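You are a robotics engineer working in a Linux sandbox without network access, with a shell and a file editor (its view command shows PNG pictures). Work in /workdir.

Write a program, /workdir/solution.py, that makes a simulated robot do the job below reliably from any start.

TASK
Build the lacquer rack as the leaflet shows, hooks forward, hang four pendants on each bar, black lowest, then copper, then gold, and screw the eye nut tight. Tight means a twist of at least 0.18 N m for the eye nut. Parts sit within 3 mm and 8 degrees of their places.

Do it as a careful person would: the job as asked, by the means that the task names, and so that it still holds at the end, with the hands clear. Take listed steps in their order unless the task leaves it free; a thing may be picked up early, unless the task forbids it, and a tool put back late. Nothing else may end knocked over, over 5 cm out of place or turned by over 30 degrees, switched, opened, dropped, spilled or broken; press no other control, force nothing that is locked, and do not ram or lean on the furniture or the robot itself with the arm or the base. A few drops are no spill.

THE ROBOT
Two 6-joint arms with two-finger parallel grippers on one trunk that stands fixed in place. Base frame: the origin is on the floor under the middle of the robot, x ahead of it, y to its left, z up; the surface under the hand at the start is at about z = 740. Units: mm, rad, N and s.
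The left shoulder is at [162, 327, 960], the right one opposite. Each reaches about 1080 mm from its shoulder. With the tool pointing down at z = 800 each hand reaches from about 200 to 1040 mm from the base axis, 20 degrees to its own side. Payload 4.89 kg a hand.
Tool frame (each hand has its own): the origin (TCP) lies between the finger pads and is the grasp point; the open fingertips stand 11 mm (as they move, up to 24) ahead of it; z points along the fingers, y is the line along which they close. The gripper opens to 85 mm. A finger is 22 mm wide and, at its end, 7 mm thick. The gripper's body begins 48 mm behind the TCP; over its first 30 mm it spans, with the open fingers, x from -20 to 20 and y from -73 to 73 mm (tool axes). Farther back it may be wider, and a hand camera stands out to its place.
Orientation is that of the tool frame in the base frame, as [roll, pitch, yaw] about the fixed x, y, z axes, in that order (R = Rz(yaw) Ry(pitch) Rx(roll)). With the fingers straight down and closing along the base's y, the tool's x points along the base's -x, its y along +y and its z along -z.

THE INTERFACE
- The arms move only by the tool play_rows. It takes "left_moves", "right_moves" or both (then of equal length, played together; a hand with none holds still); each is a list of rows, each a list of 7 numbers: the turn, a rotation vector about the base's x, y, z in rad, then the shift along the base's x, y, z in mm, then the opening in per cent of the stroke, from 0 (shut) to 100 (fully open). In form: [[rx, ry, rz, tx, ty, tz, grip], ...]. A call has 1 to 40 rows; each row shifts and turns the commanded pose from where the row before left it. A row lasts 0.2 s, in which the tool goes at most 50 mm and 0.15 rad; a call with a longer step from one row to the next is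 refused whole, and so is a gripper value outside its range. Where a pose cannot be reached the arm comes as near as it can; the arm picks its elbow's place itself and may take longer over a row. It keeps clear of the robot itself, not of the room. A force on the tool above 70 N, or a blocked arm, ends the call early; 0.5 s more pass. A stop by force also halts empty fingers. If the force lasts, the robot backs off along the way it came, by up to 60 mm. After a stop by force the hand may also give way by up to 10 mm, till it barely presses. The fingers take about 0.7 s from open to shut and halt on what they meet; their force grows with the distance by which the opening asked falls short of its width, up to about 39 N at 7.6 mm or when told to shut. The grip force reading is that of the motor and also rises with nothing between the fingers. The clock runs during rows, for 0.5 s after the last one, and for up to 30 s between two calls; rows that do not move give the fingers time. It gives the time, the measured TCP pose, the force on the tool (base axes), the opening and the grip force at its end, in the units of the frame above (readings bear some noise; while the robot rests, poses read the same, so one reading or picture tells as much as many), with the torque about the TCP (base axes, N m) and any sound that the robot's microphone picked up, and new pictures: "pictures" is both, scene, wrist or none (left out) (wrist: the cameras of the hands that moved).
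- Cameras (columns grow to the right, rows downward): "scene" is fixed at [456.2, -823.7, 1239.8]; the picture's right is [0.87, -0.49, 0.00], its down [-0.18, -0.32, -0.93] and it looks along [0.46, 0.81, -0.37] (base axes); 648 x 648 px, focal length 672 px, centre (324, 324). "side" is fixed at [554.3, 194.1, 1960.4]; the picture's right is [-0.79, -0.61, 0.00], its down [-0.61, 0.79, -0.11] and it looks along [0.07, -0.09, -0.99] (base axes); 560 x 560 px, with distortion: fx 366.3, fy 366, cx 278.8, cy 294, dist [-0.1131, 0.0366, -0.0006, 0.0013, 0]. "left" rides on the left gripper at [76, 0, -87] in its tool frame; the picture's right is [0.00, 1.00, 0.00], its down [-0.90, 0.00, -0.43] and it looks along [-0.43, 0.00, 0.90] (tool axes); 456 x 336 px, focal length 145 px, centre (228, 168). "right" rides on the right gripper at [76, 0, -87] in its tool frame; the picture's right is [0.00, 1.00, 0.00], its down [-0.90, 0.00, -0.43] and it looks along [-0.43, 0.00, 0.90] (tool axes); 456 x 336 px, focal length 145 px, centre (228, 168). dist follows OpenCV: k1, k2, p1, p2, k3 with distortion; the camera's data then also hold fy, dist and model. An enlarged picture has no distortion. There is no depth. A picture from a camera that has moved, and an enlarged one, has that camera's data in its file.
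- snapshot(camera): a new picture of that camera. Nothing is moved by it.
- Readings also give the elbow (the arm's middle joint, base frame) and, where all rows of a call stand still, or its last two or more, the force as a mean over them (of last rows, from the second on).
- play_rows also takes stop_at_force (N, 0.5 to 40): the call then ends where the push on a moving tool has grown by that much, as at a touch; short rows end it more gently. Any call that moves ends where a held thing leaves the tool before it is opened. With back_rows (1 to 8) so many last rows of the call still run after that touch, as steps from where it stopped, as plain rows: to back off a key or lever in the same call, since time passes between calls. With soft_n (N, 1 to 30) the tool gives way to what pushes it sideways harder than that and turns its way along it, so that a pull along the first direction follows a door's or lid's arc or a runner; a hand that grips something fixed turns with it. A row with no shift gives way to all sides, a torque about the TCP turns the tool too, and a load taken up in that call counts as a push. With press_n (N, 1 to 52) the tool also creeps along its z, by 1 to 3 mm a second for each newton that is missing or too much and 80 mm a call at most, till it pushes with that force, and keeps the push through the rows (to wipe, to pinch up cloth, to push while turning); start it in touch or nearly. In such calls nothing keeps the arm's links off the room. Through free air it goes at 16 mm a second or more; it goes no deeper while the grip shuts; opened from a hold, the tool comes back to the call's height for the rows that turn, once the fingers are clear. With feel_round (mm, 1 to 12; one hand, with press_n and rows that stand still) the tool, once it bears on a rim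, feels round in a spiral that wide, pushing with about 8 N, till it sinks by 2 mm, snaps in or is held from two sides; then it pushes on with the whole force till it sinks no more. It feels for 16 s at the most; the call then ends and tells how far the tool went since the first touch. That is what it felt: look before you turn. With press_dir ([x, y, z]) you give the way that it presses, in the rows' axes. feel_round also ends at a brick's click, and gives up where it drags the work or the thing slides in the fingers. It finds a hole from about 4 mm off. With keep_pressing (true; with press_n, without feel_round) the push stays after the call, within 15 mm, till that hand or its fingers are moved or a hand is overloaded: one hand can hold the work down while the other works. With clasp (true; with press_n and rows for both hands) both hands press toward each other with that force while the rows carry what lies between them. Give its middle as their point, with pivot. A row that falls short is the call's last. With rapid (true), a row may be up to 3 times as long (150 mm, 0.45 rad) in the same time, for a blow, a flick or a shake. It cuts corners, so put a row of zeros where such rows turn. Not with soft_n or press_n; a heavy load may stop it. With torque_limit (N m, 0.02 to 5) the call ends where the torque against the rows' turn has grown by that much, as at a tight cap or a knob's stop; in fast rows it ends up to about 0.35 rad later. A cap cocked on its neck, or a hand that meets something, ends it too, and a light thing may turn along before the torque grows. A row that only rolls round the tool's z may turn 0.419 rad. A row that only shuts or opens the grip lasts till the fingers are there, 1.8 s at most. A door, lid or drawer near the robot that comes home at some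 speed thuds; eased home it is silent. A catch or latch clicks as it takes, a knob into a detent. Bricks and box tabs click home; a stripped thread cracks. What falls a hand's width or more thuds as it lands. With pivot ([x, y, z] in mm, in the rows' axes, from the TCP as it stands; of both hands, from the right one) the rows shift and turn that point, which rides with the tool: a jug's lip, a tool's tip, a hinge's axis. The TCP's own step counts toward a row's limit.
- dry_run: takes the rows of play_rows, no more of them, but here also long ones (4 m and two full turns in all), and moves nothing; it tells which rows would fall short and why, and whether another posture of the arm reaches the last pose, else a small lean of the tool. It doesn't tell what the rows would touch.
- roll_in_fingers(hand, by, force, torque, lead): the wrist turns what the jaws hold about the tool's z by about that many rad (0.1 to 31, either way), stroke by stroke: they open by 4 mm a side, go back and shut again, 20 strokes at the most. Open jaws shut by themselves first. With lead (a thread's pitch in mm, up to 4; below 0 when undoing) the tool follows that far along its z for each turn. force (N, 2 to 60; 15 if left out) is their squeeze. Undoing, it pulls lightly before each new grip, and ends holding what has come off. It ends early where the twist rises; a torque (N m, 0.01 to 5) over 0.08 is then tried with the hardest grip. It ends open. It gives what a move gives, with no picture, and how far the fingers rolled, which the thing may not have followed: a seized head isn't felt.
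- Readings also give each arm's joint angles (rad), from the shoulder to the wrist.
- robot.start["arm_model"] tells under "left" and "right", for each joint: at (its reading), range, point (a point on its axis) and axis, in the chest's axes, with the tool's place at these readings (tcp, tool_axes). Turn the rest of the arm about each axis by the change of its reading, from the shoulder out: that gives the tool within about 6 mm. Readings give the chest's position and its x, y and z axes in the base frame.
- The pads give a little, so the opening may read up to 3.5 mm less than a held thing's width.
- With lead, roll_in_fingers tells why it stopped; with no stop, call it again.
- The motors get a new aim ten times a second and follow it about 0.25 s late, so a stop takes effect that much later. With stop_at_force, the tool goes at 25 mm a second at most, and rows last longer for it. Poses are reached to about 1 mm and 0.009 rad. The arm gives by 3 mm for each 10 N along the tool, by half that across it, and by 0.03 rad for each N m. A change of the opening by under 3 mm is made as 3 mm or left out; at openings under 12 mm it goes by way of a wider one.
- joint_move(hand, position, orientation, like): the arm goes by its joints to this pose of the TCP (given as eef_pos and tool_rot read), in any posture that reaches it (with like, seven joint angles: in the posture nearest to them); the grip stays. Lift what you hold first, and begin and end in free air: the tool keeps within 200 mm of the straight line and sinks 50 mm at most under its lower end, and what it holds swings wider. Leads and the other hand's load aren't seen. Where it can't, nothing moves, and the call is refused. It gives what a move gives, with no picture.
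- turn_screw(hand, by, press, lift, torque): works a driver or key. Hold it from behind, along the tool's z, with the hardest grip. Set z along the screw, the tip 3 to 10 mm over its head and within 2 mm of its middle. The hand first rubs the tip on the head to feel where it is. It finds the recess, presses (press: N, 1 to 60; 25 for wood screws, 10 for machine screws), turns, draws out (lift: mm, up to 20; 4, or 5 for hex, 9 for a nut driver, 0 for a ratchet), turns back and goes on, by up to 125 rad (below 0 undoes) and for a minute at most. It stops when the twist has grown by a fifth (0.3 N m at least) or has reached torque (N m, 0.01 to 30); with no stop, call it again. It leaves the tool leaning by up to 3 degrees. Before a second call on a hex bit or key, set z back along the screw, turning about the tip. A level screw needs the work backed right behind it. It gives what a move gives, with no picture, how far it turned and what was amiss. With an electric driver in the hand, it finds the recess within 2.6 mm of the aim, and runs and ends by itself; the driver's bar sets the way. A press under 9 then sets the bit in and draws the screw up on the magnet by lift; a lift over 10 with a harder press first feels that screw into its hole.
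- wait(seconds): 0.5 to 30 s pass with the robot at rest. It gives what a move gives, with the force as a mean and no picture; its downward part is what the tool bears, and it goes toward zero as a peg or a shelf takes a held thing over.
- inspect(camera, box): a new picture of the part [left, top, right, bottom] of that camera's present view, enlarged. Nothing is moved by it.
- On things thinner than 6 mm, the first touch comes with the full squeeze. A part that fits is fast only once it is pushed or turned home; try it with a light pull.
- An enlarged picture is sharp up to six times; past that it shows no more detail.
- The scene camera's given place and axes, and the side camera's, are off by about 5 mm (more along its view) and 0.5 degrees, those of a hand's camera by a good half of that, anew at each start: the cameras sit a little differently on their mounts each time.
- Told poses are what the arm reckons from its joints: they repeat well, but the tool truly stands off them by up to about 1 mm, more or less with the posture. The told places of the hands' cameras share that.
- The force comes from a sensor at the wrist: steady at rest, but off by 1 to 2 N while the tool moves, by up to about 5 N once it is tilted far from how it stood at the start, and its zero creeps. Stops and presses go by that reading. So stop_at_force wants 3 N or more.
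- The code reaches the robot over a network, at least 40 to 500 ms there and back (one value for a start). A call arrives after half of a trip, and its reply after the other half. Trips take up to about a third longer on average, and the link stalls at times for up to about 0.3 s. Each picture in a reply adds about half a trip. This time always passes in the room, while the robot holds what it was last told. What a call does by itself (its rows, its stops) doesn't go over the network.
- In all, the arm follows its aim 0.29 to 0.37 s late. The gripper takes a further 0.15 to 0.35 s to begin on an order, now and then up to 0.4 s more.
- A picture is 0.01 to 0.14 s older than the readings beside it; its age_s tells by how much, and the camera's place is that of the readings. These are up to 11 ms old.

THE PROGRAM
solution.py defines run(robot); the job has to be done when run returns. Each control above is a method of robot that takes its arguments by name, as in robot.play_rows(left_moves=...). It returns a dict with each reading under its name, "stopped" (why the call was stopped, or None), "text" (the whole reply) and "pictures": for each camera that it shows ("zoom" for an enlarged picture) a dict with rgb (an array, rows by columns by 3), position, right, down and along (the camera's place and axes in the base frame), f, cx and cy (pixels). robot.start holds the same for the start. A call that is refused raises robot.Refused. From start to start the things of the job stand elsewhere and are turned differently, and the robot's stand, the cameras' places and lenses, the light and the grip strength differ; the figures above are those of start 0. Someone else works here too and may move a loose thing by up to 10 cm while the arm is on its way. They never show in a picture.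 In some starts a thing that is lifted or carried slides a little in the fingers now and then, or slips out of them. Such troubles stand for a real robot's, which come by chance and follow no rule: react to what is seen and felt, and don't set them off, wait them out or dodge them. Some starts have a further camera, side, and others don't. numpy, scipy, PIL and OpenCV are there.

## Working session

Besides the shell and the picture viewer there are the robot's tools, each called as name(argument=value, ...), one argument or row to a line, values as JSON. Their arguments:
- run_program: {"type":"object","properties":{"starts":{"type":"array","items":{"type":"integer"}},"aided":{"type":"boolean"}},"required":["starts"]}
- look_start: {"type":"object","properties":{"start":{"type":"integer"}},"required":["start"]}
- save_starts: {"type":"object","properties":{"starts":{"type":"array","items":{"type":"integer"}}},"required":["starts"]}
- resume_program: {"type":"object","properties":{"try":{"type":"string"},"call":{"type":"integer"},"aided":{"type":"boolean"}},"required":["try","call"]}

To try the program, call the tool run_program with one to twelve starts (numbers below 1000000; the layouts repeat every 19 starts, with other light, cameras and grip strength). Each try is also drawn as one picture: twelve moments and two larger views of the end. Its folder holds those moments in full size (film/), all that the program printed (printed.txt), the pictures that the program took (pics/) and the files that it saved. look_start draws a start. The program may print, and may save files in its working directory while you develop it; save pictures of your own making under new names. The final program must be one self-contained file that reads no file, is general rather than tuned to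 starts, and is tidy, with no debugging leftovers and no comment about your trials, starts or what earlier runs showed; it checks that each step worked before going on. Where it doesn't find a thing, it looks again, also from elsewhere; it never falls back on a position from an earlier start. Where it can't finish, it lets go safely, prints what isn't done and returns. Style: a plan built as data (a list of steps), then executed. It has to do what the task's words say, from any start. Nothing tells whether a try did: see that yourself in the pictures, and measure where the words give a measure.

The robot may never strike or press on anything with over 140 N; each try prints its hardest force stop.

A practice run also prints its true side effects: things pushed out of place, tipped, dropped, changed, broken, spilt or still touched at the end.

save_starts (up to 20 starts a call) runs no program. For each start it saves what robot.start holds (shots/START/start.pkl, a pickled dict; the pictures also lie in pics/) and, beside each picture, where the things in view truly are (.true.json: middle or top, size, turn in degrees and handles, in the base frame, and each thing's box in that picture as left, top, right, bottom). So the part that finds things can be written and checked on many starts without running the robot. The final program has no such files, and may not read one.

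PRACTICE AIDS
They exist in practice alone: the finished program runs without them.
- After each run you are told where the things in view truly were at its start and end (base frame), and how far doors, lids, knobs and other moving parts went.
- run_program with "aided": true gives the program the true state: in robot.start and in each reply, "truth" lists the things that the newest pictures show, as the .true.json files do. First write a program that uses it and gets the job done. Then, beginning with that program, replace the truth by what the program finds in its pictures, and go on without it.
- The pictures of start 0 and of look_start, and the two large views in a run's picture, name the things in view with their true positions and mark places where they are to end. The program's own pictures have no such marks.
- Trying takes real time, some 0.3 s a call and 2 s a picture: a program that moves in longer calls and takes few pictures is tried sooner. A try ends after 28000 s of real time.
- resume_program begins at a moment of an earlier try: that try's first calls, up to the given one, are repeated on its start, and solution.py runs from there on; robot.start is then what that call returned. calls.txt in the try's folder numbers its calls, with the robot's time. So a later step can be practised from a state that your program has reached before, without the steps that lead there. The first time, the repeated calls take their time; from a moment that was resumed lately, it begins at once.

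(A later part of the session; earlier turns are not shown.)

```bash
cd /workdir; ls -la dev dev/src dev/x; ls runs | head -80
```

```text
dev:
total 56
drwxr-xr-x 5 agent agent 4096 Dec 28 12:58 .
drwxr-xr-x 7 agent agent 4096 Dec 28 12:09 ..
-rw-r--r-- 1 agent agent  635 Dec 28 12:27 S.pkl
-rw-r--r-- 1 agent agent 3861 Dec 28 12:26 calfit.py
-rw-r--r-- 1 agent agent 2144 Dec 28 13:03 common.py
-rw-r--r-- 1 agent agent 1292 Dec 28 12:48 dry.py
-rw-r--r-- 1 agent agent  805 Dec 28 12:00 montage.py
-rw-r--r-- 1 agent agent 1363 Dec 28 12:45 recs.py
-rw-r--r-- 1 agent agent 1763 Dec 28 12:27 rect.py
drwxr-xr-x 2 agent agent 4096 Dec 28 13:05 src
drwxr-xr-x 2 agent agent 4096 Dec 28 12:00 v
-rw-r--r-- 1 agent agent 1055 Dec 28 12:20 vc.py
-rw-r--r-- 1 agent agent  359 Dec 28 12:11 vlog.py
drwxr-xr-x 2 agent agent 4096 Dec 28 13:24 x

dev/src:
total 48
drwxr-xr-x 2 agent agent 4096 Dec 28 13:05 .
drwxr-xr-x 5 agent agent 4096 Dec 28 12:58 ..
-rw-r--r-- 1 agent agent  278 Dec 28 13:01 00_head.py
-rw-r--r-- 1 agent agent 3822 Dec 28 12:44 10_geometry.py
-rw-r--r-- 1 agent agent 6871 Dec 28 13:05 20_shapes.py
-rw-r--r-- 1 agent agent 7906 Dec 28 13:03 30_camera.py
-rw-r--r-- 1 agent agent 6304 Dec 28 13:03 40_fit.py
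-rw-r--r-- 1 agent agent 4726 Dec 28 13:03 45_survey.py

dev/x:
total 44
drwxr-xr-x 2 agent agent 4096 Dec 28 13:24 .
drwxr-xr-x 5 agent agent 4096 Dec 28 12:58 ..
-rw-r--r-- 1 agent agent 2032 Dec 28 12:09 e1.py
-rw-r--r-- 1 agent agent 3031 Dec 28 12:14 e2.py
-rw-r--r-- 1 agent agent 1510 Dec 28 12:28 e3.py
-rw-r--r-- 1 agent agent  918 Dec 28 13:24 e4.py
-rw-r--r-- 1 agent agent 3291 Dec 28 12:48 e5.py
-rw-r--r-- 1 agent agent 1197 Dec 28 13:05 e6.py
-rw-r--r-- 1 agent agent 3737 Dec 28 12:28 lib.py
-rw-r--r-- 1 agent agent 3234 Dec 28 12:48 lib2.py
-rw-r--r-- 1 agent agent 1117 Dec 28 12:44 rec.py
002_start9
003_start3
004_start4
005_start5
008_start5
009_start0
009_start1
009_start2
009_start3
010_start5
011_start5
012_start10
012_start11
012_start12
012_start13
012_start14
012_start15
012_start4
012_start5
012_start6
012_start7
012_start8
012_start9
013_start16
013_start17
013_start18
```

```bash
cd /workdir; cat dev/src/00_head.py dev/src/10_geometry.py dev/src/20_shapes.py
```

```text
"""Builds the lacquer rack."""
import functools
import math
from dataclasses import dataclass, field

import cv2
import numpy as np
from scipy import ndimage
from scipy.spatial import ConvexHull, cKDTree
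from scipy.spatial.transform import Rotation
from scipy.stats import qmc

# ---------------------------------------------------------------- geometry

TABLE = 740.0
X, Y, Z = np.eye(3)
HANDS = ("left", "right")
SIDE = {"left": 1.0, "right": -1.0}


def vec(*values):
    return np.array(values, float)


def unit(v):
    return v / np.linalg.norm(v, axis=-1, keepdims=True)


def turn(axis, degrees):
    return Rotation.from_rotvec(np.radians(degrees) * unit(np.asarray(axis, float))).as_matrix()


def angle(a, b):
    """The angle between two directions, in degrees."""
    return float(np.degrees(np.arccos(np.clip(unit(a) @ unit(b), -1, 1))))


def heading(v):
    return float(np.degrees(np.arctan2(v[1], v[0])))


def wrap(degrees):
    return (degrees + 180) % 360 - 180


def tool(yaw=0.0, lean=0.0, roll=0.0):
    """Fingers down and leaning towards the heading `yaw`; with no roll the camera is underneath."""
    return turn(Z, yaw) @ turn(Y, -lean) @ np.diag([-1.0, 1.0, -1.0]) @ turn(Z, roll)


class Pose:
    """A rigid frame. `a @ b` chains two frames and `a @ points` maps points out of the frame."""

    def __init__(self, p=(0, 0, 0), R=None):
        self.p = np.array(p, float)
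        self.R = np.eye(3) if R is None else np.array(R, float)

    def __matmul__(self, other):
        if isinstance(other, Pose):
            return Pose(self.p + self.R @ other.p, self.R @ other.R)
        return np.asarray(other, float) @ self.R.T + self.p

    def __add__(self, shift):
        return Pose(self.p + shift, self.R)

    def inverse(self):
        return Pose(-self.R.T @ self.p, self.R.T)

    def nudged(self, step):
        """Shifted by step[:3] and turned by the rotation vector step[3:], both in outer axes."""
        return Pose(self.p + step[:3], Rotation.from_rotvec(step[3:]).as_matrix() @ self.R)

    def step_to(self, other):
        return np.r_[other.p - self.p, Rotation.from_matrix(other.R @ self.R.T).as_rotvec()]


def flat(x, y, yaw=0.0, z=TABLE):
    return Pose((x, y, z), turn(Z, yaw))


# ---------------------------------------------------------------- the arms

UPPER_ARM, FOREARM, WRIST_SIDE, WRIST_STEP, HAND_LENGTH = 425.0, 392.0, 134.0, 100.0, 242.1
JOINT_LOW = vec(-2.85, -1.55, 0.22, -1.05, 0.35, -2.95)
JOINT_HIGH = vec(2.85, 1.85, 2.75, 4.65, 2.79, 2.95)


def arm_posture(hand, pose):
    """Joint angles and the places of elbow and wrist joints for a tool pose, or None out of reach."""
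    mirror = vec(1, -SIDE[hand], 1)
    base = vec(60, -420, 960)
    along, across = pose.R[:, 2] * mirror, pose.R[:, 0] * mirror
    wrist = pose.p * mirror - HAND_LENGTH * along - base
    radius = math.hypot(wrist[0], wrist[1])
    if radius < 2 * WRIST_SIDE:
        return None
    q1 = math.atan2(wrist[1], wrist[0]) - math.asin(WRIST_SIDE / radius)
    out, side = vec(math.cos(q1), math.sin(q1), 0), vec(-math.sin(q1), math.cos(q1), 0)
    q5 = math.acos(min(1, max(-1, along @ side)))
    pitch = math.atan2(-along @ out, -along[2])
    step = math.cos(pitch) * out - math.sin(pitch) * Z
    knee = wrist - WRIST_STEP * step
    far, high = knee @ out, knee[2]
    bend = (far ** 2 + high ** 2 - UPPER_ARM ** 2 - FOREARM ** 2) / (2 * UPPER_ARM * FOREARM)
    if abs(bend) > 1:
        return None
    q3 = math.acos(bend)
    q2 = math.atan2(far, high) - math.atan2(FOREARM * math.sin(q3), UPPER_ARM + FOREARM * bend)
    q6 = math.atan2(np.cross(step, along) @ across, -step @ across)
    joints = vec(q1, q2, q3, q2 + q3 - pitch, q5, q6)
    if (joints < JOINT_LOW).any() or (joints > JOINT_HIGH).any():
        return None
    elbow = UPPER_ARM * (math.sin(q2) * out + math.cos(q2) * Z)
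    return joints, (np.array([elbow, knee - WRIST_SIDE * side, knee, wrist]) + base) * mirror


def fingertip(gap):
    """How far the fingertips stand ahead of the TCP at an opening."""
    return math.sqrt(57.1 ** 2 - (gap / 2 - 4.9) ** 2) - 32.3


# ---------------------------------------------------------------- shapes

def box(xs, ys, zs):
    return np.array([(x, y, z) for x in xs for y in ys for z in zs], float)


def circle(radius, z=0.0, count=20):
    a = np.arange(count) * 2 * np.pi / count
    return np.c_[radius * np.cos(a), radius * np.sin(a), np.full(count, z)]


def turned(*profile):
    """A body of revolution about z from (radius, height) pairs."""
    return np.vstack([circle(radius, z) for radius, z in profile])


class Piece:
    """A convex body, given by its corners."""

    def __init__(self, corners):
        hull = ConvexHull(corners)
        self.corners = corners[hull.vertices]
        self.faces = corners[hull.simplices]
        self.planes = np.unique(hull.equations.round(4), axis=0)
        # Each edge, with the planes of the two faces that meet in it.
        face, corner = np.nonzero(hull.neighbors > np.arange(len(hull.neighbors))[:, None])
        self.edges = corners[hull.simplices[face[:, None], (corner[:, None] + (1, 2)) % 3]]
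        self.sides = hull.equations[np.c_[face, hull.neighbors[face, corner]]]
        self.middle = (self.corners.min(0) + self.corners.max(0)) / 2
        self.radius = np.linalg.norm(self.corners - self.middle, axis=1).max()

    def distance(self, points):
        """A lower bound of each point's distance from the body, below zero inside it."""
        return (points @ self.planes[:, :3].T + self.planes[:, 3]).max(-1)

    def crosses(self, eye, points, reach):
        """Whether the lines from `eye` to `reach` times as far as each point pass through the body."""
        slope = (points - eye) @ self.planes[:, :3].T
        meet = -(self.planes[:, :3] @ eye + self.planes[:, 3]) / np.where(slope == 0, 1e-12, slope)
        enter = np.where(slope < 0, meet, 0).max(1)
        leave = np.where(slope >= 0, meet, reach).min(1)
        return enter < np.minimum(leave, reach)

    def contour(self, eye):
        """The edges that bound the body as seen from `eye`."""
        facing = self.sides @ np.r_[eye, 1] > 0
        return self.edges[facing[:, 0] != facing[:, 1]]

    def skin(self, spacing):
        points = []
        for face in self.faces:
            n = int(np.linalg.norm(face - face[[1, 2, 0]], axis=1).max() / spacing * 1.5) + 1
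            i, j = np.triu_indices(n + 1)
            points.append(np.c_[i, j - i, n - j] / n @ face)
        return np.vstack(points)


def thin_out(points, spacing):
    return points[np.unique(np.round(points / spacing).astype(int), axis=0, return_index=True)[1]]


class Shape:
    """Convex pieces of one colour, further pieces of other colours, and the rims of through holes."""

    def __init__(self, coloured, other=(), holes=()):
        self.coloured = [Piece(c) for c in coloured]
        self.pieces = self.coloured + [Piece(c) for c in other]
        self.holes = holes
        self.corners = np.vstack([piece.corners for piece in self.pieces])

    def skin(self):
        return thin_out(np.vstack([piece.skin(3.0) for piece in self.pieces]), 3.0)

    def hides(self, pose, eye, points, reach=1.0):
        back = pose.inverse()
        eye, points = back @ eye, back @ points
        rays, hidden = unit(points - eye), np.zeros(len(points), bool)
        for piece in self.pieces:
            to_middle = piece.middle - eye
            near = to_middle @ to_middle - (rays @ to_middle) ** 2 < piece.radius ** 2
            if near.any():
                hidden[near] |= piece.crosses(eye, points[near], reach)
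        return hidden


# Every part's frame has x forward and z up, as the part sits in the finished rack.
PLATE_TOP, POST_TOP, STUD_TOP = 16.0, 224.0, 238.0
SLEEVE_LENGTH, HUB_HEIGHT = 54.0, 16.0
HOOKS = (-38.0, 38.0, -114.0, 114.0)
HOOK_LINE = ((4, 10), (10, 10), (20, 2), (34, 14))
PENDANT_RADIUS, EYE_HEIGHT = 25.0, 8.0
HUNG = vec(19.8, 0, -10)
SLOTS = np.arange(-90.0, 91, 36)
SLOT_HEIGHT = 30.0
NUT_RADIUS, RING_RADIUS, RING_WIRE, RING_HEIGHT = 13.0, 13.5, 2.65, 28.8


def hook_pieces():
    return [np.vstack([box([x], (y - 2.5, y + 2.5), (z - 1.2, z + 1.2)) for x, z in ends])
            for y in HOOKS for ends in zip(HOOK_LINE, HOOK_LINE[1:])]


def ring_pieces():
    wire = circle(RING_WIRE, count=10) + (0, RING_RADIUS, 0)
    cuts = [wire @ turn(X, a).T + RING_HEIGHT * Z for a in np.arange(-60, 241, 25)]
    return [np.vstack(pair) for pair in zip(cuts, cuts[1:])]


DISC = turned((PENDANT_RADIUS - 0.4, -1.5), (PENDANT_RADIUS - 0.4, 1.5))[:, [2, 0, 1]]
EYE = (circle(1.0, count=12) * (6.6, 8.0, 0))[:, [2, 0, 1]] + EYE_HEIGHT * Z
SHAPES = {
    "foot": Shape([box((-30, 80), (-80, 80), (0.5, PLATE_TOP - 0.5))],
                  [np.vstack([box((-4, 4), (-8, 8), (PLATE_TOP, POST_TOP - 7)), box((-3, 3), (-3, 3), [POST_TOP])]),
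                   turned((3, POST_TOP), (3, STUD_TOP))]),
    "sleeve": Shape([turned((13, 0), (13, SLEEVE_LENGTH))]),
    "bar": Shape([box((-4, 4), (-122.5, 122.5), (2, 14)), box((-11, 11), (-14, 14), (0, HUB_HEIGHT))], hook_pieces()),
    "pendant": Shape([DISC], holes=[EYE]),
    "nut": Shape([turned((NUT_RADIUS, 0), (NUT_RADIUS, 13.3), (9.5, 17))] + ring_pieces()),
    "stand": Shape([box((-106, 106), (-30, 30), (0, 20))], [DISC + (x, 0, SLOT_HEIGHT) for x in SLOTS]),
}


@functools.lru_cache(maxsize=None)
def hand_shape(gap):
    """The gripper with its camera at an opening, in the tool frame."""
    inner, tip = gap / 2, fingertip(gap)
    elbow_y, elbow_z = np.interp(gap, (0, 85), (55.5, 62.0)), np.interp(gap, (0, 42, 85), (-64.0, -75.0, -88.0))
    finger = [
        np.vstack([box((-11, 11), (inner, inner + 7), (tip - 37.5, tip - 3)), box((-8, 8), (inner, inner + 7), [tip])]),
        np.vstack([box((-8, 8), (inner + 7, inner + 10), [tip - 5]), box((-13.5, 13.5), (inner + 2, inner + 15), [tip - 34])]),
        np.vstack([box((-13.5, 13.5), (inner + 2, inner + 15), [tip - 34]),
                   box((-13.5, 13.5), (inner + 2, inner + 32), (tip - 47, tip - 56))]),
        np.vstack([box((-19.5, 19.5), (inner + 2, inner + 14), (tip - 39, tip - 50)), box((-19.5, 19.5), (7, 20), (-72, -84))]),
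        np.vstack([box((-13.5, 13.5), (inner + 20, inner + 32), (tip - 47, tip - 56)),
                   box((-13.5, 13.5), (elbow_y - 7, elbow_y + 7), (elbow_z - 7, elbow_z + 7))]),
        np.vstack([box((-13.5, 13.5), (elbow_y - 7, elbow_y + 7), (elbow_z - 7, elbow_z + 7)),
                   box((-13.5, 13.5), (24, 37), (-77, -91))]),
    ]
    body = [np.vstack([box((-14, 14), (-15, 15), [-48]), box((-30, 30), (-38, 38), (-76, -103))]),
            turned((38.5, -100), (40, -150)),
            box((-56, -30), (-16, 16), (-121, -82))]
    camera = [box((-14, 14), (-15, 15), (-30, -1)) @ turn(Y, -25.5).T + (76, 0, -87), box((30, 90), (-15, 15), (-128, -106))]
    return Shape(finger + [c * (1, -1, 1) for c in finger] + body, camera)
```

```bash
cd /workdir; cat dev/src/30_camera.py dev/src/40_fit.py dev/src/45_survey.py
```

```text
# ---------------------------------------------------------------- the hand cameras

PICTURE_SIZE, FOCAL_LENGTH = vec(456, 336), 145.2
NOMINAL_MOUNT = Pose((76.3, 0, -87.1), unit(np.array([[0, 1, 0], [-0.9028, 0, -0.43], [-0.43, 0, 0.9028]])).T)
MOUNT_SPREAD = vec(2.5, 2.5, 2.5, 0.005, 0.005, 0.005)
# Stretches of the open gripper's outline as its camera sees it (one side, tool frame).
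GRIPPER_OUTLINE = np.array([
    [[10.9, 42.47, 7.6], [11.1, 48.11, 7.67]], [[-2.65, 41.91, 9.1], [8.22, 41.66, 8.53]],
    [[-9.09, 41.95, -24.59], [-8.3, 41.57, 3.71]], [[14.12, 46.82, 1.45], [14.15, 46.82, -3.68]],
    [[10.46, 53.24, -8.19], [10.51, 53.27, -24.43]], [[19.78, 16.54, -64.41], [19.57, 29.49, -49.26]],
    [[14.17, 7.9, -50.71], [14.03, 13.88, -50.64]], [[14.05, 1.67, -52.2], [14.21, 6.58, -50.96]],
    [[12.5, 16.03, -52.54], [12.85, 18.78, -54.21]], [[12.7, 19.44, -54.58], [12.44, 21.42, -56.4]]])

RED, YELLOW, LIGHT = range(3)
# A colour is a product of ramps (channel, value that counts for nothing, value that counts in full).
COLOURS = {
    "wood": [(RED, -0.09, -0.05), (RED, 0.10, 0.06), (YELLOW, -0.17, -0.11), (YELLOW, 0.17, 0.11), (LIGHT, -0.9, -0.6)],
    "green": [(RED, -0.2, -0.5), (YELLOW, -0.35, -0.15)],
    "slate": [(RED, -0.08, -0.17), (RED, -0.5, -0.38), (YELLOW, -0.18, -0.32), (YELLOW, -0.75, -0.55), (LIGHT, 0.15, -0.1)],
    "white": [(RED, -0.38, -0.28), (YELLOW, -0.08, -0.22), (YELLOW, -0.65, -0.48), (LIGHT, -0.8, -0.3)],
    "gold": [(RED, -0.25, -0.12), (RED, 0.3, 0.17), (YELLOW, 0.08, 0.3)],
    "copper": [(RED, 0.12, 0.3)],
    "black": [(LIGHT, -0.75, -1.15), (RED, 0.25, 0.12), (YELLOW, 0.2, 0.05)],
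    "brown": [(RED, -0.1, -0.03), (YELLOW, -0.35, -0.2), (LIGHT, -0.2, -0.45)],
}


def sample(image, pixels):
    """The image between its pixels; `pixels` has any shape that ends in (column, row)."""
    spots = pixels.reshape(-1, 2).astype(np.float32)
    rows = np.resize(spots, (len(spots) // 1024 + 1, 1024, 2))
    values = cv2.remap(image, rows, None, cv2.INTER_LINEAR, borderMode=cv2.BORDER_REPLICATE)
    return values.reshape(-1, *image.shape[2:])[:len(spots)].reshape(*pixels.shape[:-1], *image.shape[2:])


def ramp(value, low, high):
    return np.clip((value - low) / (high - low), 0, 1)


@functools.lru_cache(maxsize=None)
def scatter(dimensions, count):
    """Evenly spread points in a ball of radius 2.5, the first at its middle."""
    points = qmc.Halton(dimensions, scramble=False).random(count * 2 ** max(dimensions - 2, 1)) * 2 - 1
    return 2.5 * np.vstack([np.zeros(dimensions), points[np.linalg.norm(points, axis=1) < 1][:count]])


def log_colours(rgb):
    """Redness, yellowness and brightness, as logarithms."""
    red, green, blue = np.log(np.moveaxis(rgb, -1, 0) + 5)
    return np.stack([red - green, green - blue, (red + green + blue) / 3], -1)


class View:
    """One picture of a hand camera, with the camera's frame and the hand that stands in its way."""

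    def __init__(self, picture, camera, hand_pose=None, gap=85, bench=None):
        self.rgb = cv2.GaussianBlur(picture["rgb"].astype(np.float32), (0, 0), 0.6)
        self.focal = picture["f"]
        self.centre = vec(picture["cx"], picture["cy"]) - 0.5
        self.camera, self.hand_pose, self.hand, self.bench = camera, hand_pose, hand_shape(round(gap)), bench
        self.masks = {}

    def project(self, points):
        local = (points - self.camera.p) @ self.camera.R
        return local[..., :2] / np.maximum(local[..., 2:], 1e-3) * self.focal + self.centre

    def frames(self, pixels, border=1.0):
        return ((pixels >= border) & (pixels <= PICTURE_SIZE - 1 - border)).all(-1)

    def behind_hand(self, points):
        back = self.hand_pose.inverse()
        eye, points = back @ self.camera.p, back @ points
        return np.any([piece.crosses(eye, points, 0.99) for piece in self.hand.coloured], 0)

    def tint(self):
        """Each pixel's colour against that of the bare bench."""
        colours = log_colours(self.rgb) - self.bench.astype(np.float32)
        wood = (np.abs(colours) < (0.06, 0.12, 0.8)).all(-1)
        if wood.mean() > 0.1:
            colours[..., 2] -= np.median(colours[wood, 2])
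        return colours

    def likeness(self, colour):
        """How much each pixel looks like a colour, from 0 to 1."""
        if colour not in self.masks:
            mask = np.ones(self.rgb.shape[:2], np.float32)
            for channel, none, full in COLOURS[colour]:
                mask *= ramp(self.tint[..., channel], none, full)
            self.masks[colour] = mask
        return self.masks[colour]

    def hand_mask(self):
        mask = np.zeros(self.rgb.shape[:2], np.float32)
        for piece in self.hand.coloured:
            if piece.middle[2] > -95:
                pixels = np.clip(self.project(self.hand_pose @ piece.corners), -9000, 9000)
                cv2.fillConvexPoly(mask, cv2.convexHull(pixels.astype(np.int32)), 1.0)
        return cv2.dilate(mask, np.ones((5, 5), np.uint8))

    def shows(self, points):
        """Pixels of far points, and whether each is in the picture and clear of the hand."""
        pixels = self.project(points)
        return pixels, self.frames(pixels) & (sample(self.hand_mask, pixels) < 0.5)


def calibrate_mount(picture):
    """The camera's place on the hand, from the outline of the open gripper, and the share of it that was seen."""
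    points, tangents = [], []
    for mirror in (1, -1):
        for a, b in GRIPPER_OUTLINE * (1, mirror, 1):
            n = max(3, int(np.linalg.norm(b - a) / 1.5))
            points.append(a + (np.arange(n)[:, None] + 0.5) / n * (b - a))
            tangents.append(np.tile(unit(b - a) * mirror, (n, 1)))
    points, tangents = np.vstack(points), np.vstack(tangents)
    view = View(picture, NOMINAL_MOUNT)
    grey = view.rgb.mean(2)
    normals = unit(view.project(points + 0.01 * tangents) - view.project(points))[:, ::-1] * (1, -1)

    def project(offset):
        """The outline's pixels; the seventh number widens it, as blur and exposure do."""
        view.camera = NOMINAL_MOUNT.nudged(offset[:6] * MOUNT_SPREAD)
        return view.project(points) + 0.3 * offset[6] * normals

    def contrast(offset, width):
        pixels = project(offset)
        outside, inside = sample(grey, pixels + width * normals), sample(grey, pixels - width * normals)
        return np.minimum((outside - inside) / (outside + inside + 20), 0.35).mean()

    offset = np.zeros(7)
    for spread, width in ((1.3, 7), (0.3, 3)):
        trials = offset + spread * scatter(3, 1200) @ np.eye(3, 7)
        offset = max(trials, key=lambda trial: contrast(trial, width))
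    for reach in (6, 4, 2.5, 2, 1.5):
        pixels = project(offset)
        steps = np.arange(-reach - 1, reach + 1.01, 0.25)
        profile = sample(grey, pixels[:, None] + steps[:, None] * normals[:, None])
        rise, steps = profile[:, 8:] - profile[:, :-8], steps[4:-4]
        strength = rise / (profile[:, 8:] + profile[:, :-8] + 20)
        rise = rise * (np.abs(steps - steps[strength.argmax(1), None]) <= 1.51)
        peak = np.maximum(rise - rise.max(1, keepdims=True) / 2, 0)
        edges = pixels + normals * (peak @ steps / (peak.sum(1) + 1e-9))[:, None]
        trust = ramp(strength.max(1), 0.05, 0.18)
        for _ in range(4):
            miss, *others = [((project(offset + d) - edges) * normals).sum(1) for d in 1e-3 * np.eye(8, 7, -1)]
            slopes = (np.array(others) - miss).T / 1e-3
            weights = trust / (1 + (3 * miss / reach) ** 2) ** 2 * (2 / reach) ** 2
            offset = offset - np.linalg.solve(slopes.T @ (slopes * weights[:, None]) + np.eye(7),
                                              slopes.T @ (weights * miss) + offset)
    return NOMINAL_MOUNT.nudged(offset[:6] * MOUNT_SPREAD), float(np.mean(trust * (np.abs(miss) < 1)))


# ---------------------------------------------------------------- fitting a shape to pictures

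OPPONENT = np.array([[0.33, 0.33, 0.33], [1.6, -1.6, 0], [0.5, 0.9, -1.4]], np.float32)


def freedoms(frame=None, **spread):
    """Ways in which a pose may be off, as rows (shift, turn): x, y, z in mm and rx, ry, rz in degrees."""
    axes = np.eye(3) if frame is None else frame
    rows = [np.r_[size * axes[:, "xyz".index(name)], 0, 0, 0] if len(name) == 1 else
            np.r_[0, 0, 0, np.radians(size) * axes[:, "xyz".index(name[1])]] for name, size in spread.items()]
    return np.array(rows)


def outline(shape, pose, view, others=()):
    """The visible outline: its points, their outward normals in the picture, and which are of the shape's colour."""
    eye = pose.inverse() @ view.camera.p
    loops = [(piece.contour(eye), piece.middle, 1, piece in shape.coloured) for piece in shape.pieces]
    loops += [(np.stack([rim, np.roll(rim, 1, 0)], 1), rim.mean(0), -1, True) for rim in shape.holes]
    found = []
    for edges, middle, outward, coloured in loops:
        if not len(edges):
            continue
        ends = np.clip(view.project(pose @ edges), -600, 1000)
        run = np.r_[0, np.cumsum(np.linalg.norm(ends[:, 1] - ends[:, 0], axis=1) + 1e-6)]
        spacing = max(2.0, run[-1] / 220)
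        where = np.interp(np.arange(spacing / 2, run[-1], spacing), run, np.arange(len(run)))
        a, b = edges[where.astype(int)].transpose(1, 0, 2)
        normal = unit(np.cross(b - a, a - eye))
        normal *= outward * np.sign(((a - middle) * normal).sum(1))[:, None]
        found.append(np.c_[a + (where % 1)[:, None] * (b - a), normal, np.full((len(a), 2), (coloured, outward))])
    found = np.vstack(found)
    found = found[view.frames(view.project(pose @ found[:, :3]), 3)]
    points, normals = pose @ found[:, :3], found[:, 3:6] @ pose.R.T
    beside = points + 0.4 * normals
    hidden = shape.hides(pose, view.camera.p, beside, 10.0) & (found[:, 7] > 0) | view.behind_hand(beside)
    for other, place in others:
        hidden |= other.hides(place, view.camera.p, beside, 0.99)
    return points[~hidden], unit(normals @ view.camera.R[:, :2])[~hidden], found[~hidden, 6] > 0


def edge_profile(view, colour, points, normals, coloured, steps):
    """The strength of colour edges along each normal, and how well each suits the rim of that colour."""
    lines = view.project(points)[:, None] + steps[:, None] * normals[:, None]
    shift = normals[:, None]
    strength = np.linalg.norm((sample(view.rgb, lines + shift) - sample(view.rgb, lines - shift)) @ OPPONENT.T, axis=-1)
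    strength /= (sample(view.rgb, lines + 4 * shift) + sample(view.rgb, lines - 4 * shift)).mean(-1) / 2 + 15
    inside, outside = (sample(view.likeness(colour), lines + side * shift) for side in (-1.5, 2.0))
    suits = np.where(coloured[:, None], (0.2 + 0.8 * inside) * (1 - 0.6 * outside), 0.6)
    return strength, suits * ramp(strength, 0.04, 0.22) * view.frames(lines)


@dataclass
class Fit:
    pose: Pose
    match: float = 0.0   # how much of the outline of the shape's colour lies on suitable edges
    extra: float = 0.0   # the same for the other pieces
    count: int = 0       # how many points of the outline were in view


def fit(shape, colour, pose, views, free, others=()):
    """Moves a pose within its freedoms till the shape's outline lies on the edges in the views."""
    start, offset, result = pose, np.zeros(len(free)), Fit(pose)
    for scale in (1.0, 0.45, 0.2, 0.08, 0, 0):
        pose, rows = start.nudged(offset @ free), []
        for view in views:
            points, normals, coloured = outline(shape, pose, view, others)
            if coloured.sum() >= 8:
                moved = points + 0.01 * (free[:, None, :3] + np.cross(free[:, None, 3:], points - pose.p))
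                slopes = ((view.project(moved) - view.project(points)) * normals).sum(-1).T / 0.01
                rows.append((view, points, normals, coloured, slopes))
        if not rows:
            return Fit(start)
        if scale:
            trials = scale * scatter(len(free), 700)
            score = np.zeros(len(trials))
            for view, points, normals, coloured, slopes in rows:
                swing = scale * np.linalg.norm(slopes, axis=1)
                reach = int(min(2.5 * swing.max(), 150)) + 2
                _, table = edge_profile(view, colour, points, normals, coloured, np.arange(-reach, reach + 1.0))
                slack = 0.08 * len(free) * np.median(swing)
                table = ndimage.maximum_filter1d(table, 2 * int(slack / 2) + 1)
                table = ndimage.gaussian_filter1d(table, 0.5 + slack / 2)
                index = np.clip(np.rint(slopes @ trials.T).astype(int) + reach, 0, 2 * reach)
                score += np.take_along_axis(table, index, 1).sum(0)
            offset = offset + trials[np.argmax(score * (1 - 0.01 * ((offset + trials) ** 2).sum(1)))]
            continue
        steps, gathered = np.arange(-3, 3.01, 0.25), []
        for view, points, normals, coloured, slopes in rows:
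            strength, table = edge_profile(view, colour, points, normals, coloured, steps)
            best = np.argmax(table * np.sqrt(strength) * np.exp(-steps ** 2 / 12), 1)
            strength = strength * (np.abs(steps - steps[best, None]) <= 1.01)
            peak = np.maximum(strength - 0.7 * strength.max(1, keepdims=True), 0)
            gathered.append(np.c_[peak @ steps / (peak.sum(1) + 1e-9), table[np.arange(len(best)), best], coloured, slopes])
        miss, trust, coloured, slopes = np.split(np.vstack(gathered), (1, 2, 3), 1)
        step = np.zeros(len(free))
        for _ in range(4):
            left = miss[:, 0] - slopes @ step
            weights = trust[:, 0] / (1 + (left / 1.5) ** 2) ** 2 * min(1, 60 / len(left))
            step += np.linalg.solve(slopes.T @ (slopes * weights[:, None]) + np.eye(len(free)),
                                    slopes.T @ (weights * left) - offset - step)
        offset = offset + step
        hits, coloured = trust[:, 0] * ramp(np.abs(left), 2.5, 1.0), coloured[:, 0] > 0
        result = Fit(start.nudged(offset @ free), hits[coloured].mean(),
                     hits[~coloured].sum() / (np.sum(~coloured) + 5) / 0.6, int(coloured.sum()))
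    return result


# ---------------------------------------------------------------- finding things on the bench

CELL = 2.5
BENCH = np.stack(np.meshgrid(np.arange(200, 1200, CELL), np.arange(-660, 660, CELL), [TABLE], indexing="ij"), -1)[:, :, 0]


@dataclass
class Rest:
    """A way in which a kind of thing lies on the bench."""
    name: str
    pose: Pose            # the thing's frame when its middle is over the origin, at yaw zero
    yaw_step: float       # how finely its top view must be turned to find it
    twins: tuple = (0,)   # turns that give nearly the same top view


RESTS = {
    "stand": [Rest("upright", Pose(), 6)],
    "foot": [Rest("upright", Pose((-25, 0, 0)), 6, (0, 180))],
    "bar": [Rest("upright", Pose(), 3, (0, 180))],
    "sleeve": [Rest("upright", Pose(), 360), Rest("lying", Pose((-27, 0, 13), turn(Y, 90)), 15)],
    "nut": [Rest("lying", Pose((-17, 0, 16.5), turn(Y, 108.6)), 30, tuple(range(0, 360, 45))),
            Rest("upright", Pose(), 360, (0, 45, 90, 135))],
    "pendant": [Rest("lying", Pose((0, 0, 1.5), turn(Y, -90)), 360, tuple(range(0, 360, 60)))],
}
KIND_COLOUR = {"stand": "brown", "foot": "slate", "bar": "green", "sleeve": "white", "nut": "gold"}


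def bench_colour(views):
    """The commonest colour that a camera sees in the bench's plane."""
    seen = []
    for view in views:
        pixels, shown = view.shows(BENCH[100:320:4, 80:-80:4].reshape(-1, 3))
        seen.append(log_colours(sample(view.rgb, pixels[shown])))
    seen = np.vstack(seen)
    seen = seen[(seen[:, RED] > 0.03) & (seen[:, YELLOW] > 0.15)]
    near = (np.abs(seen - np.median(seen, 0)) < (0.08, 0.15, 1.0)).all(1)
    return np.median(seen[near], 0)


def top_view(views, colours, height):
    """How much the bench looks like these colours from above, at a height over it."""
    points = BENCH + height * Z
    total, weight = np.zeros((2, *BENCH.shape[:2]), np.float32)
    for view in views:
        pixels, shown = view.shows(points)
        steep = shown * np.abs(unit(points - view.camera.p)[..., 2]) ** 4
        total += steep * sample(np.max([view.likeness(colour) for colour in colours], 0), pixels)
        weight += steep
    return total / (weight + 0.02)


def likely_places(views, shape, colours, rest, count):
    """The places (x, y, yaw) where the top view looks most like the shape."""
    bodies = [rest.pose @ piece.corners for piece in shape.coloured]
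    height = (np.vstack(bodies)[:, 2].max() + np.vstack(bodies)[:, 2].min()) / 2
    picture = top_view(views, colours, 30 if len(colours) > 1 else height)
    half = int(np.linalg.norm(np.vstack(bodies)[:, :2], axis=1).max() / CELL) + 8
    yaws, scores = np.arange(0, 180, rest.yaw_step), []
    for yaw in yaws:
        stamp = np.zeros((2 * half + 1, 2 * half + 1), np.uint8)
        for body in bodies:
            cells = (body @ turn(Z, yaw).T)[:, 1::-1] / CELL + half
            cv2.fillConvexPoly(stamp, cv2.convexHull((cells * 16).astype(np.int32)), 1, shift=4)
        away = ndimage.distance_transform_edt(stamp == 0)
        around = (away > 2) & (away < 7)
        scores.append(cv2.filter2D(picture, -1, stamp / stamp.sum() - around / around.sum()))
    best = np.max(scores, 0)
    peaks = np.argwhere((best == ndimage.maximum_filter(best, 11)) & (best > 0.12))
    peaks = sorted(map(tuple, peaks), key=lambda cell: -best[cell])[:count]
    return [(*BENCH[cell][:2], yaws[np.argmax([score[cell] for score in scores])]) for cell in peaks]


def spot(views, kind, colour, rest, x, y, yaw, others=(), spread=3.0):
    """The best fit of a thing that rests near a place, among the twins of its rest."""
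    shape, place = SHAPES[kind], vec(x, y, TABLE + 15)
    views = [view for view in views if view.frames(view.project(place), -20)]
    views = sorted(views, key=lambda view: np.linalg.norm(view.camera.p - place) / view.focal)[:4]
    size = np.linalg.norm((rest.pose @ shape.corners)[:, :2], axis=1).max()
    free = freedoms(x=spread, y=spread, rz=np.degrees(spread / size) * 1.5)
    if kind == "sleeve" and rest.name == "upright":
        free = free[:2]
    fits = [fit(shape, colour, flat(x, y, yaw + twin) @ rest.pose, views, free, others) for twin in rest.twins]
    return max(fits, key=lambda found: found.match + found.extra / 2)


def search(views, kind, colour, rests, count, others=()):
    """Fits of the things of a kind that the views show, as (fit, rest), the best first."""
    colours = ["brown", "black", "copper", "gold"] if kind == "stand" else [colour]
    found = [(spot(views, kind, colour, rest, *place, others), rest)
             for rest in rests for place in likely_places(views, SHAPES[kind], colours, rest, count)]
    return sorted(found, key=lambda pair: -pair[0].match)
```

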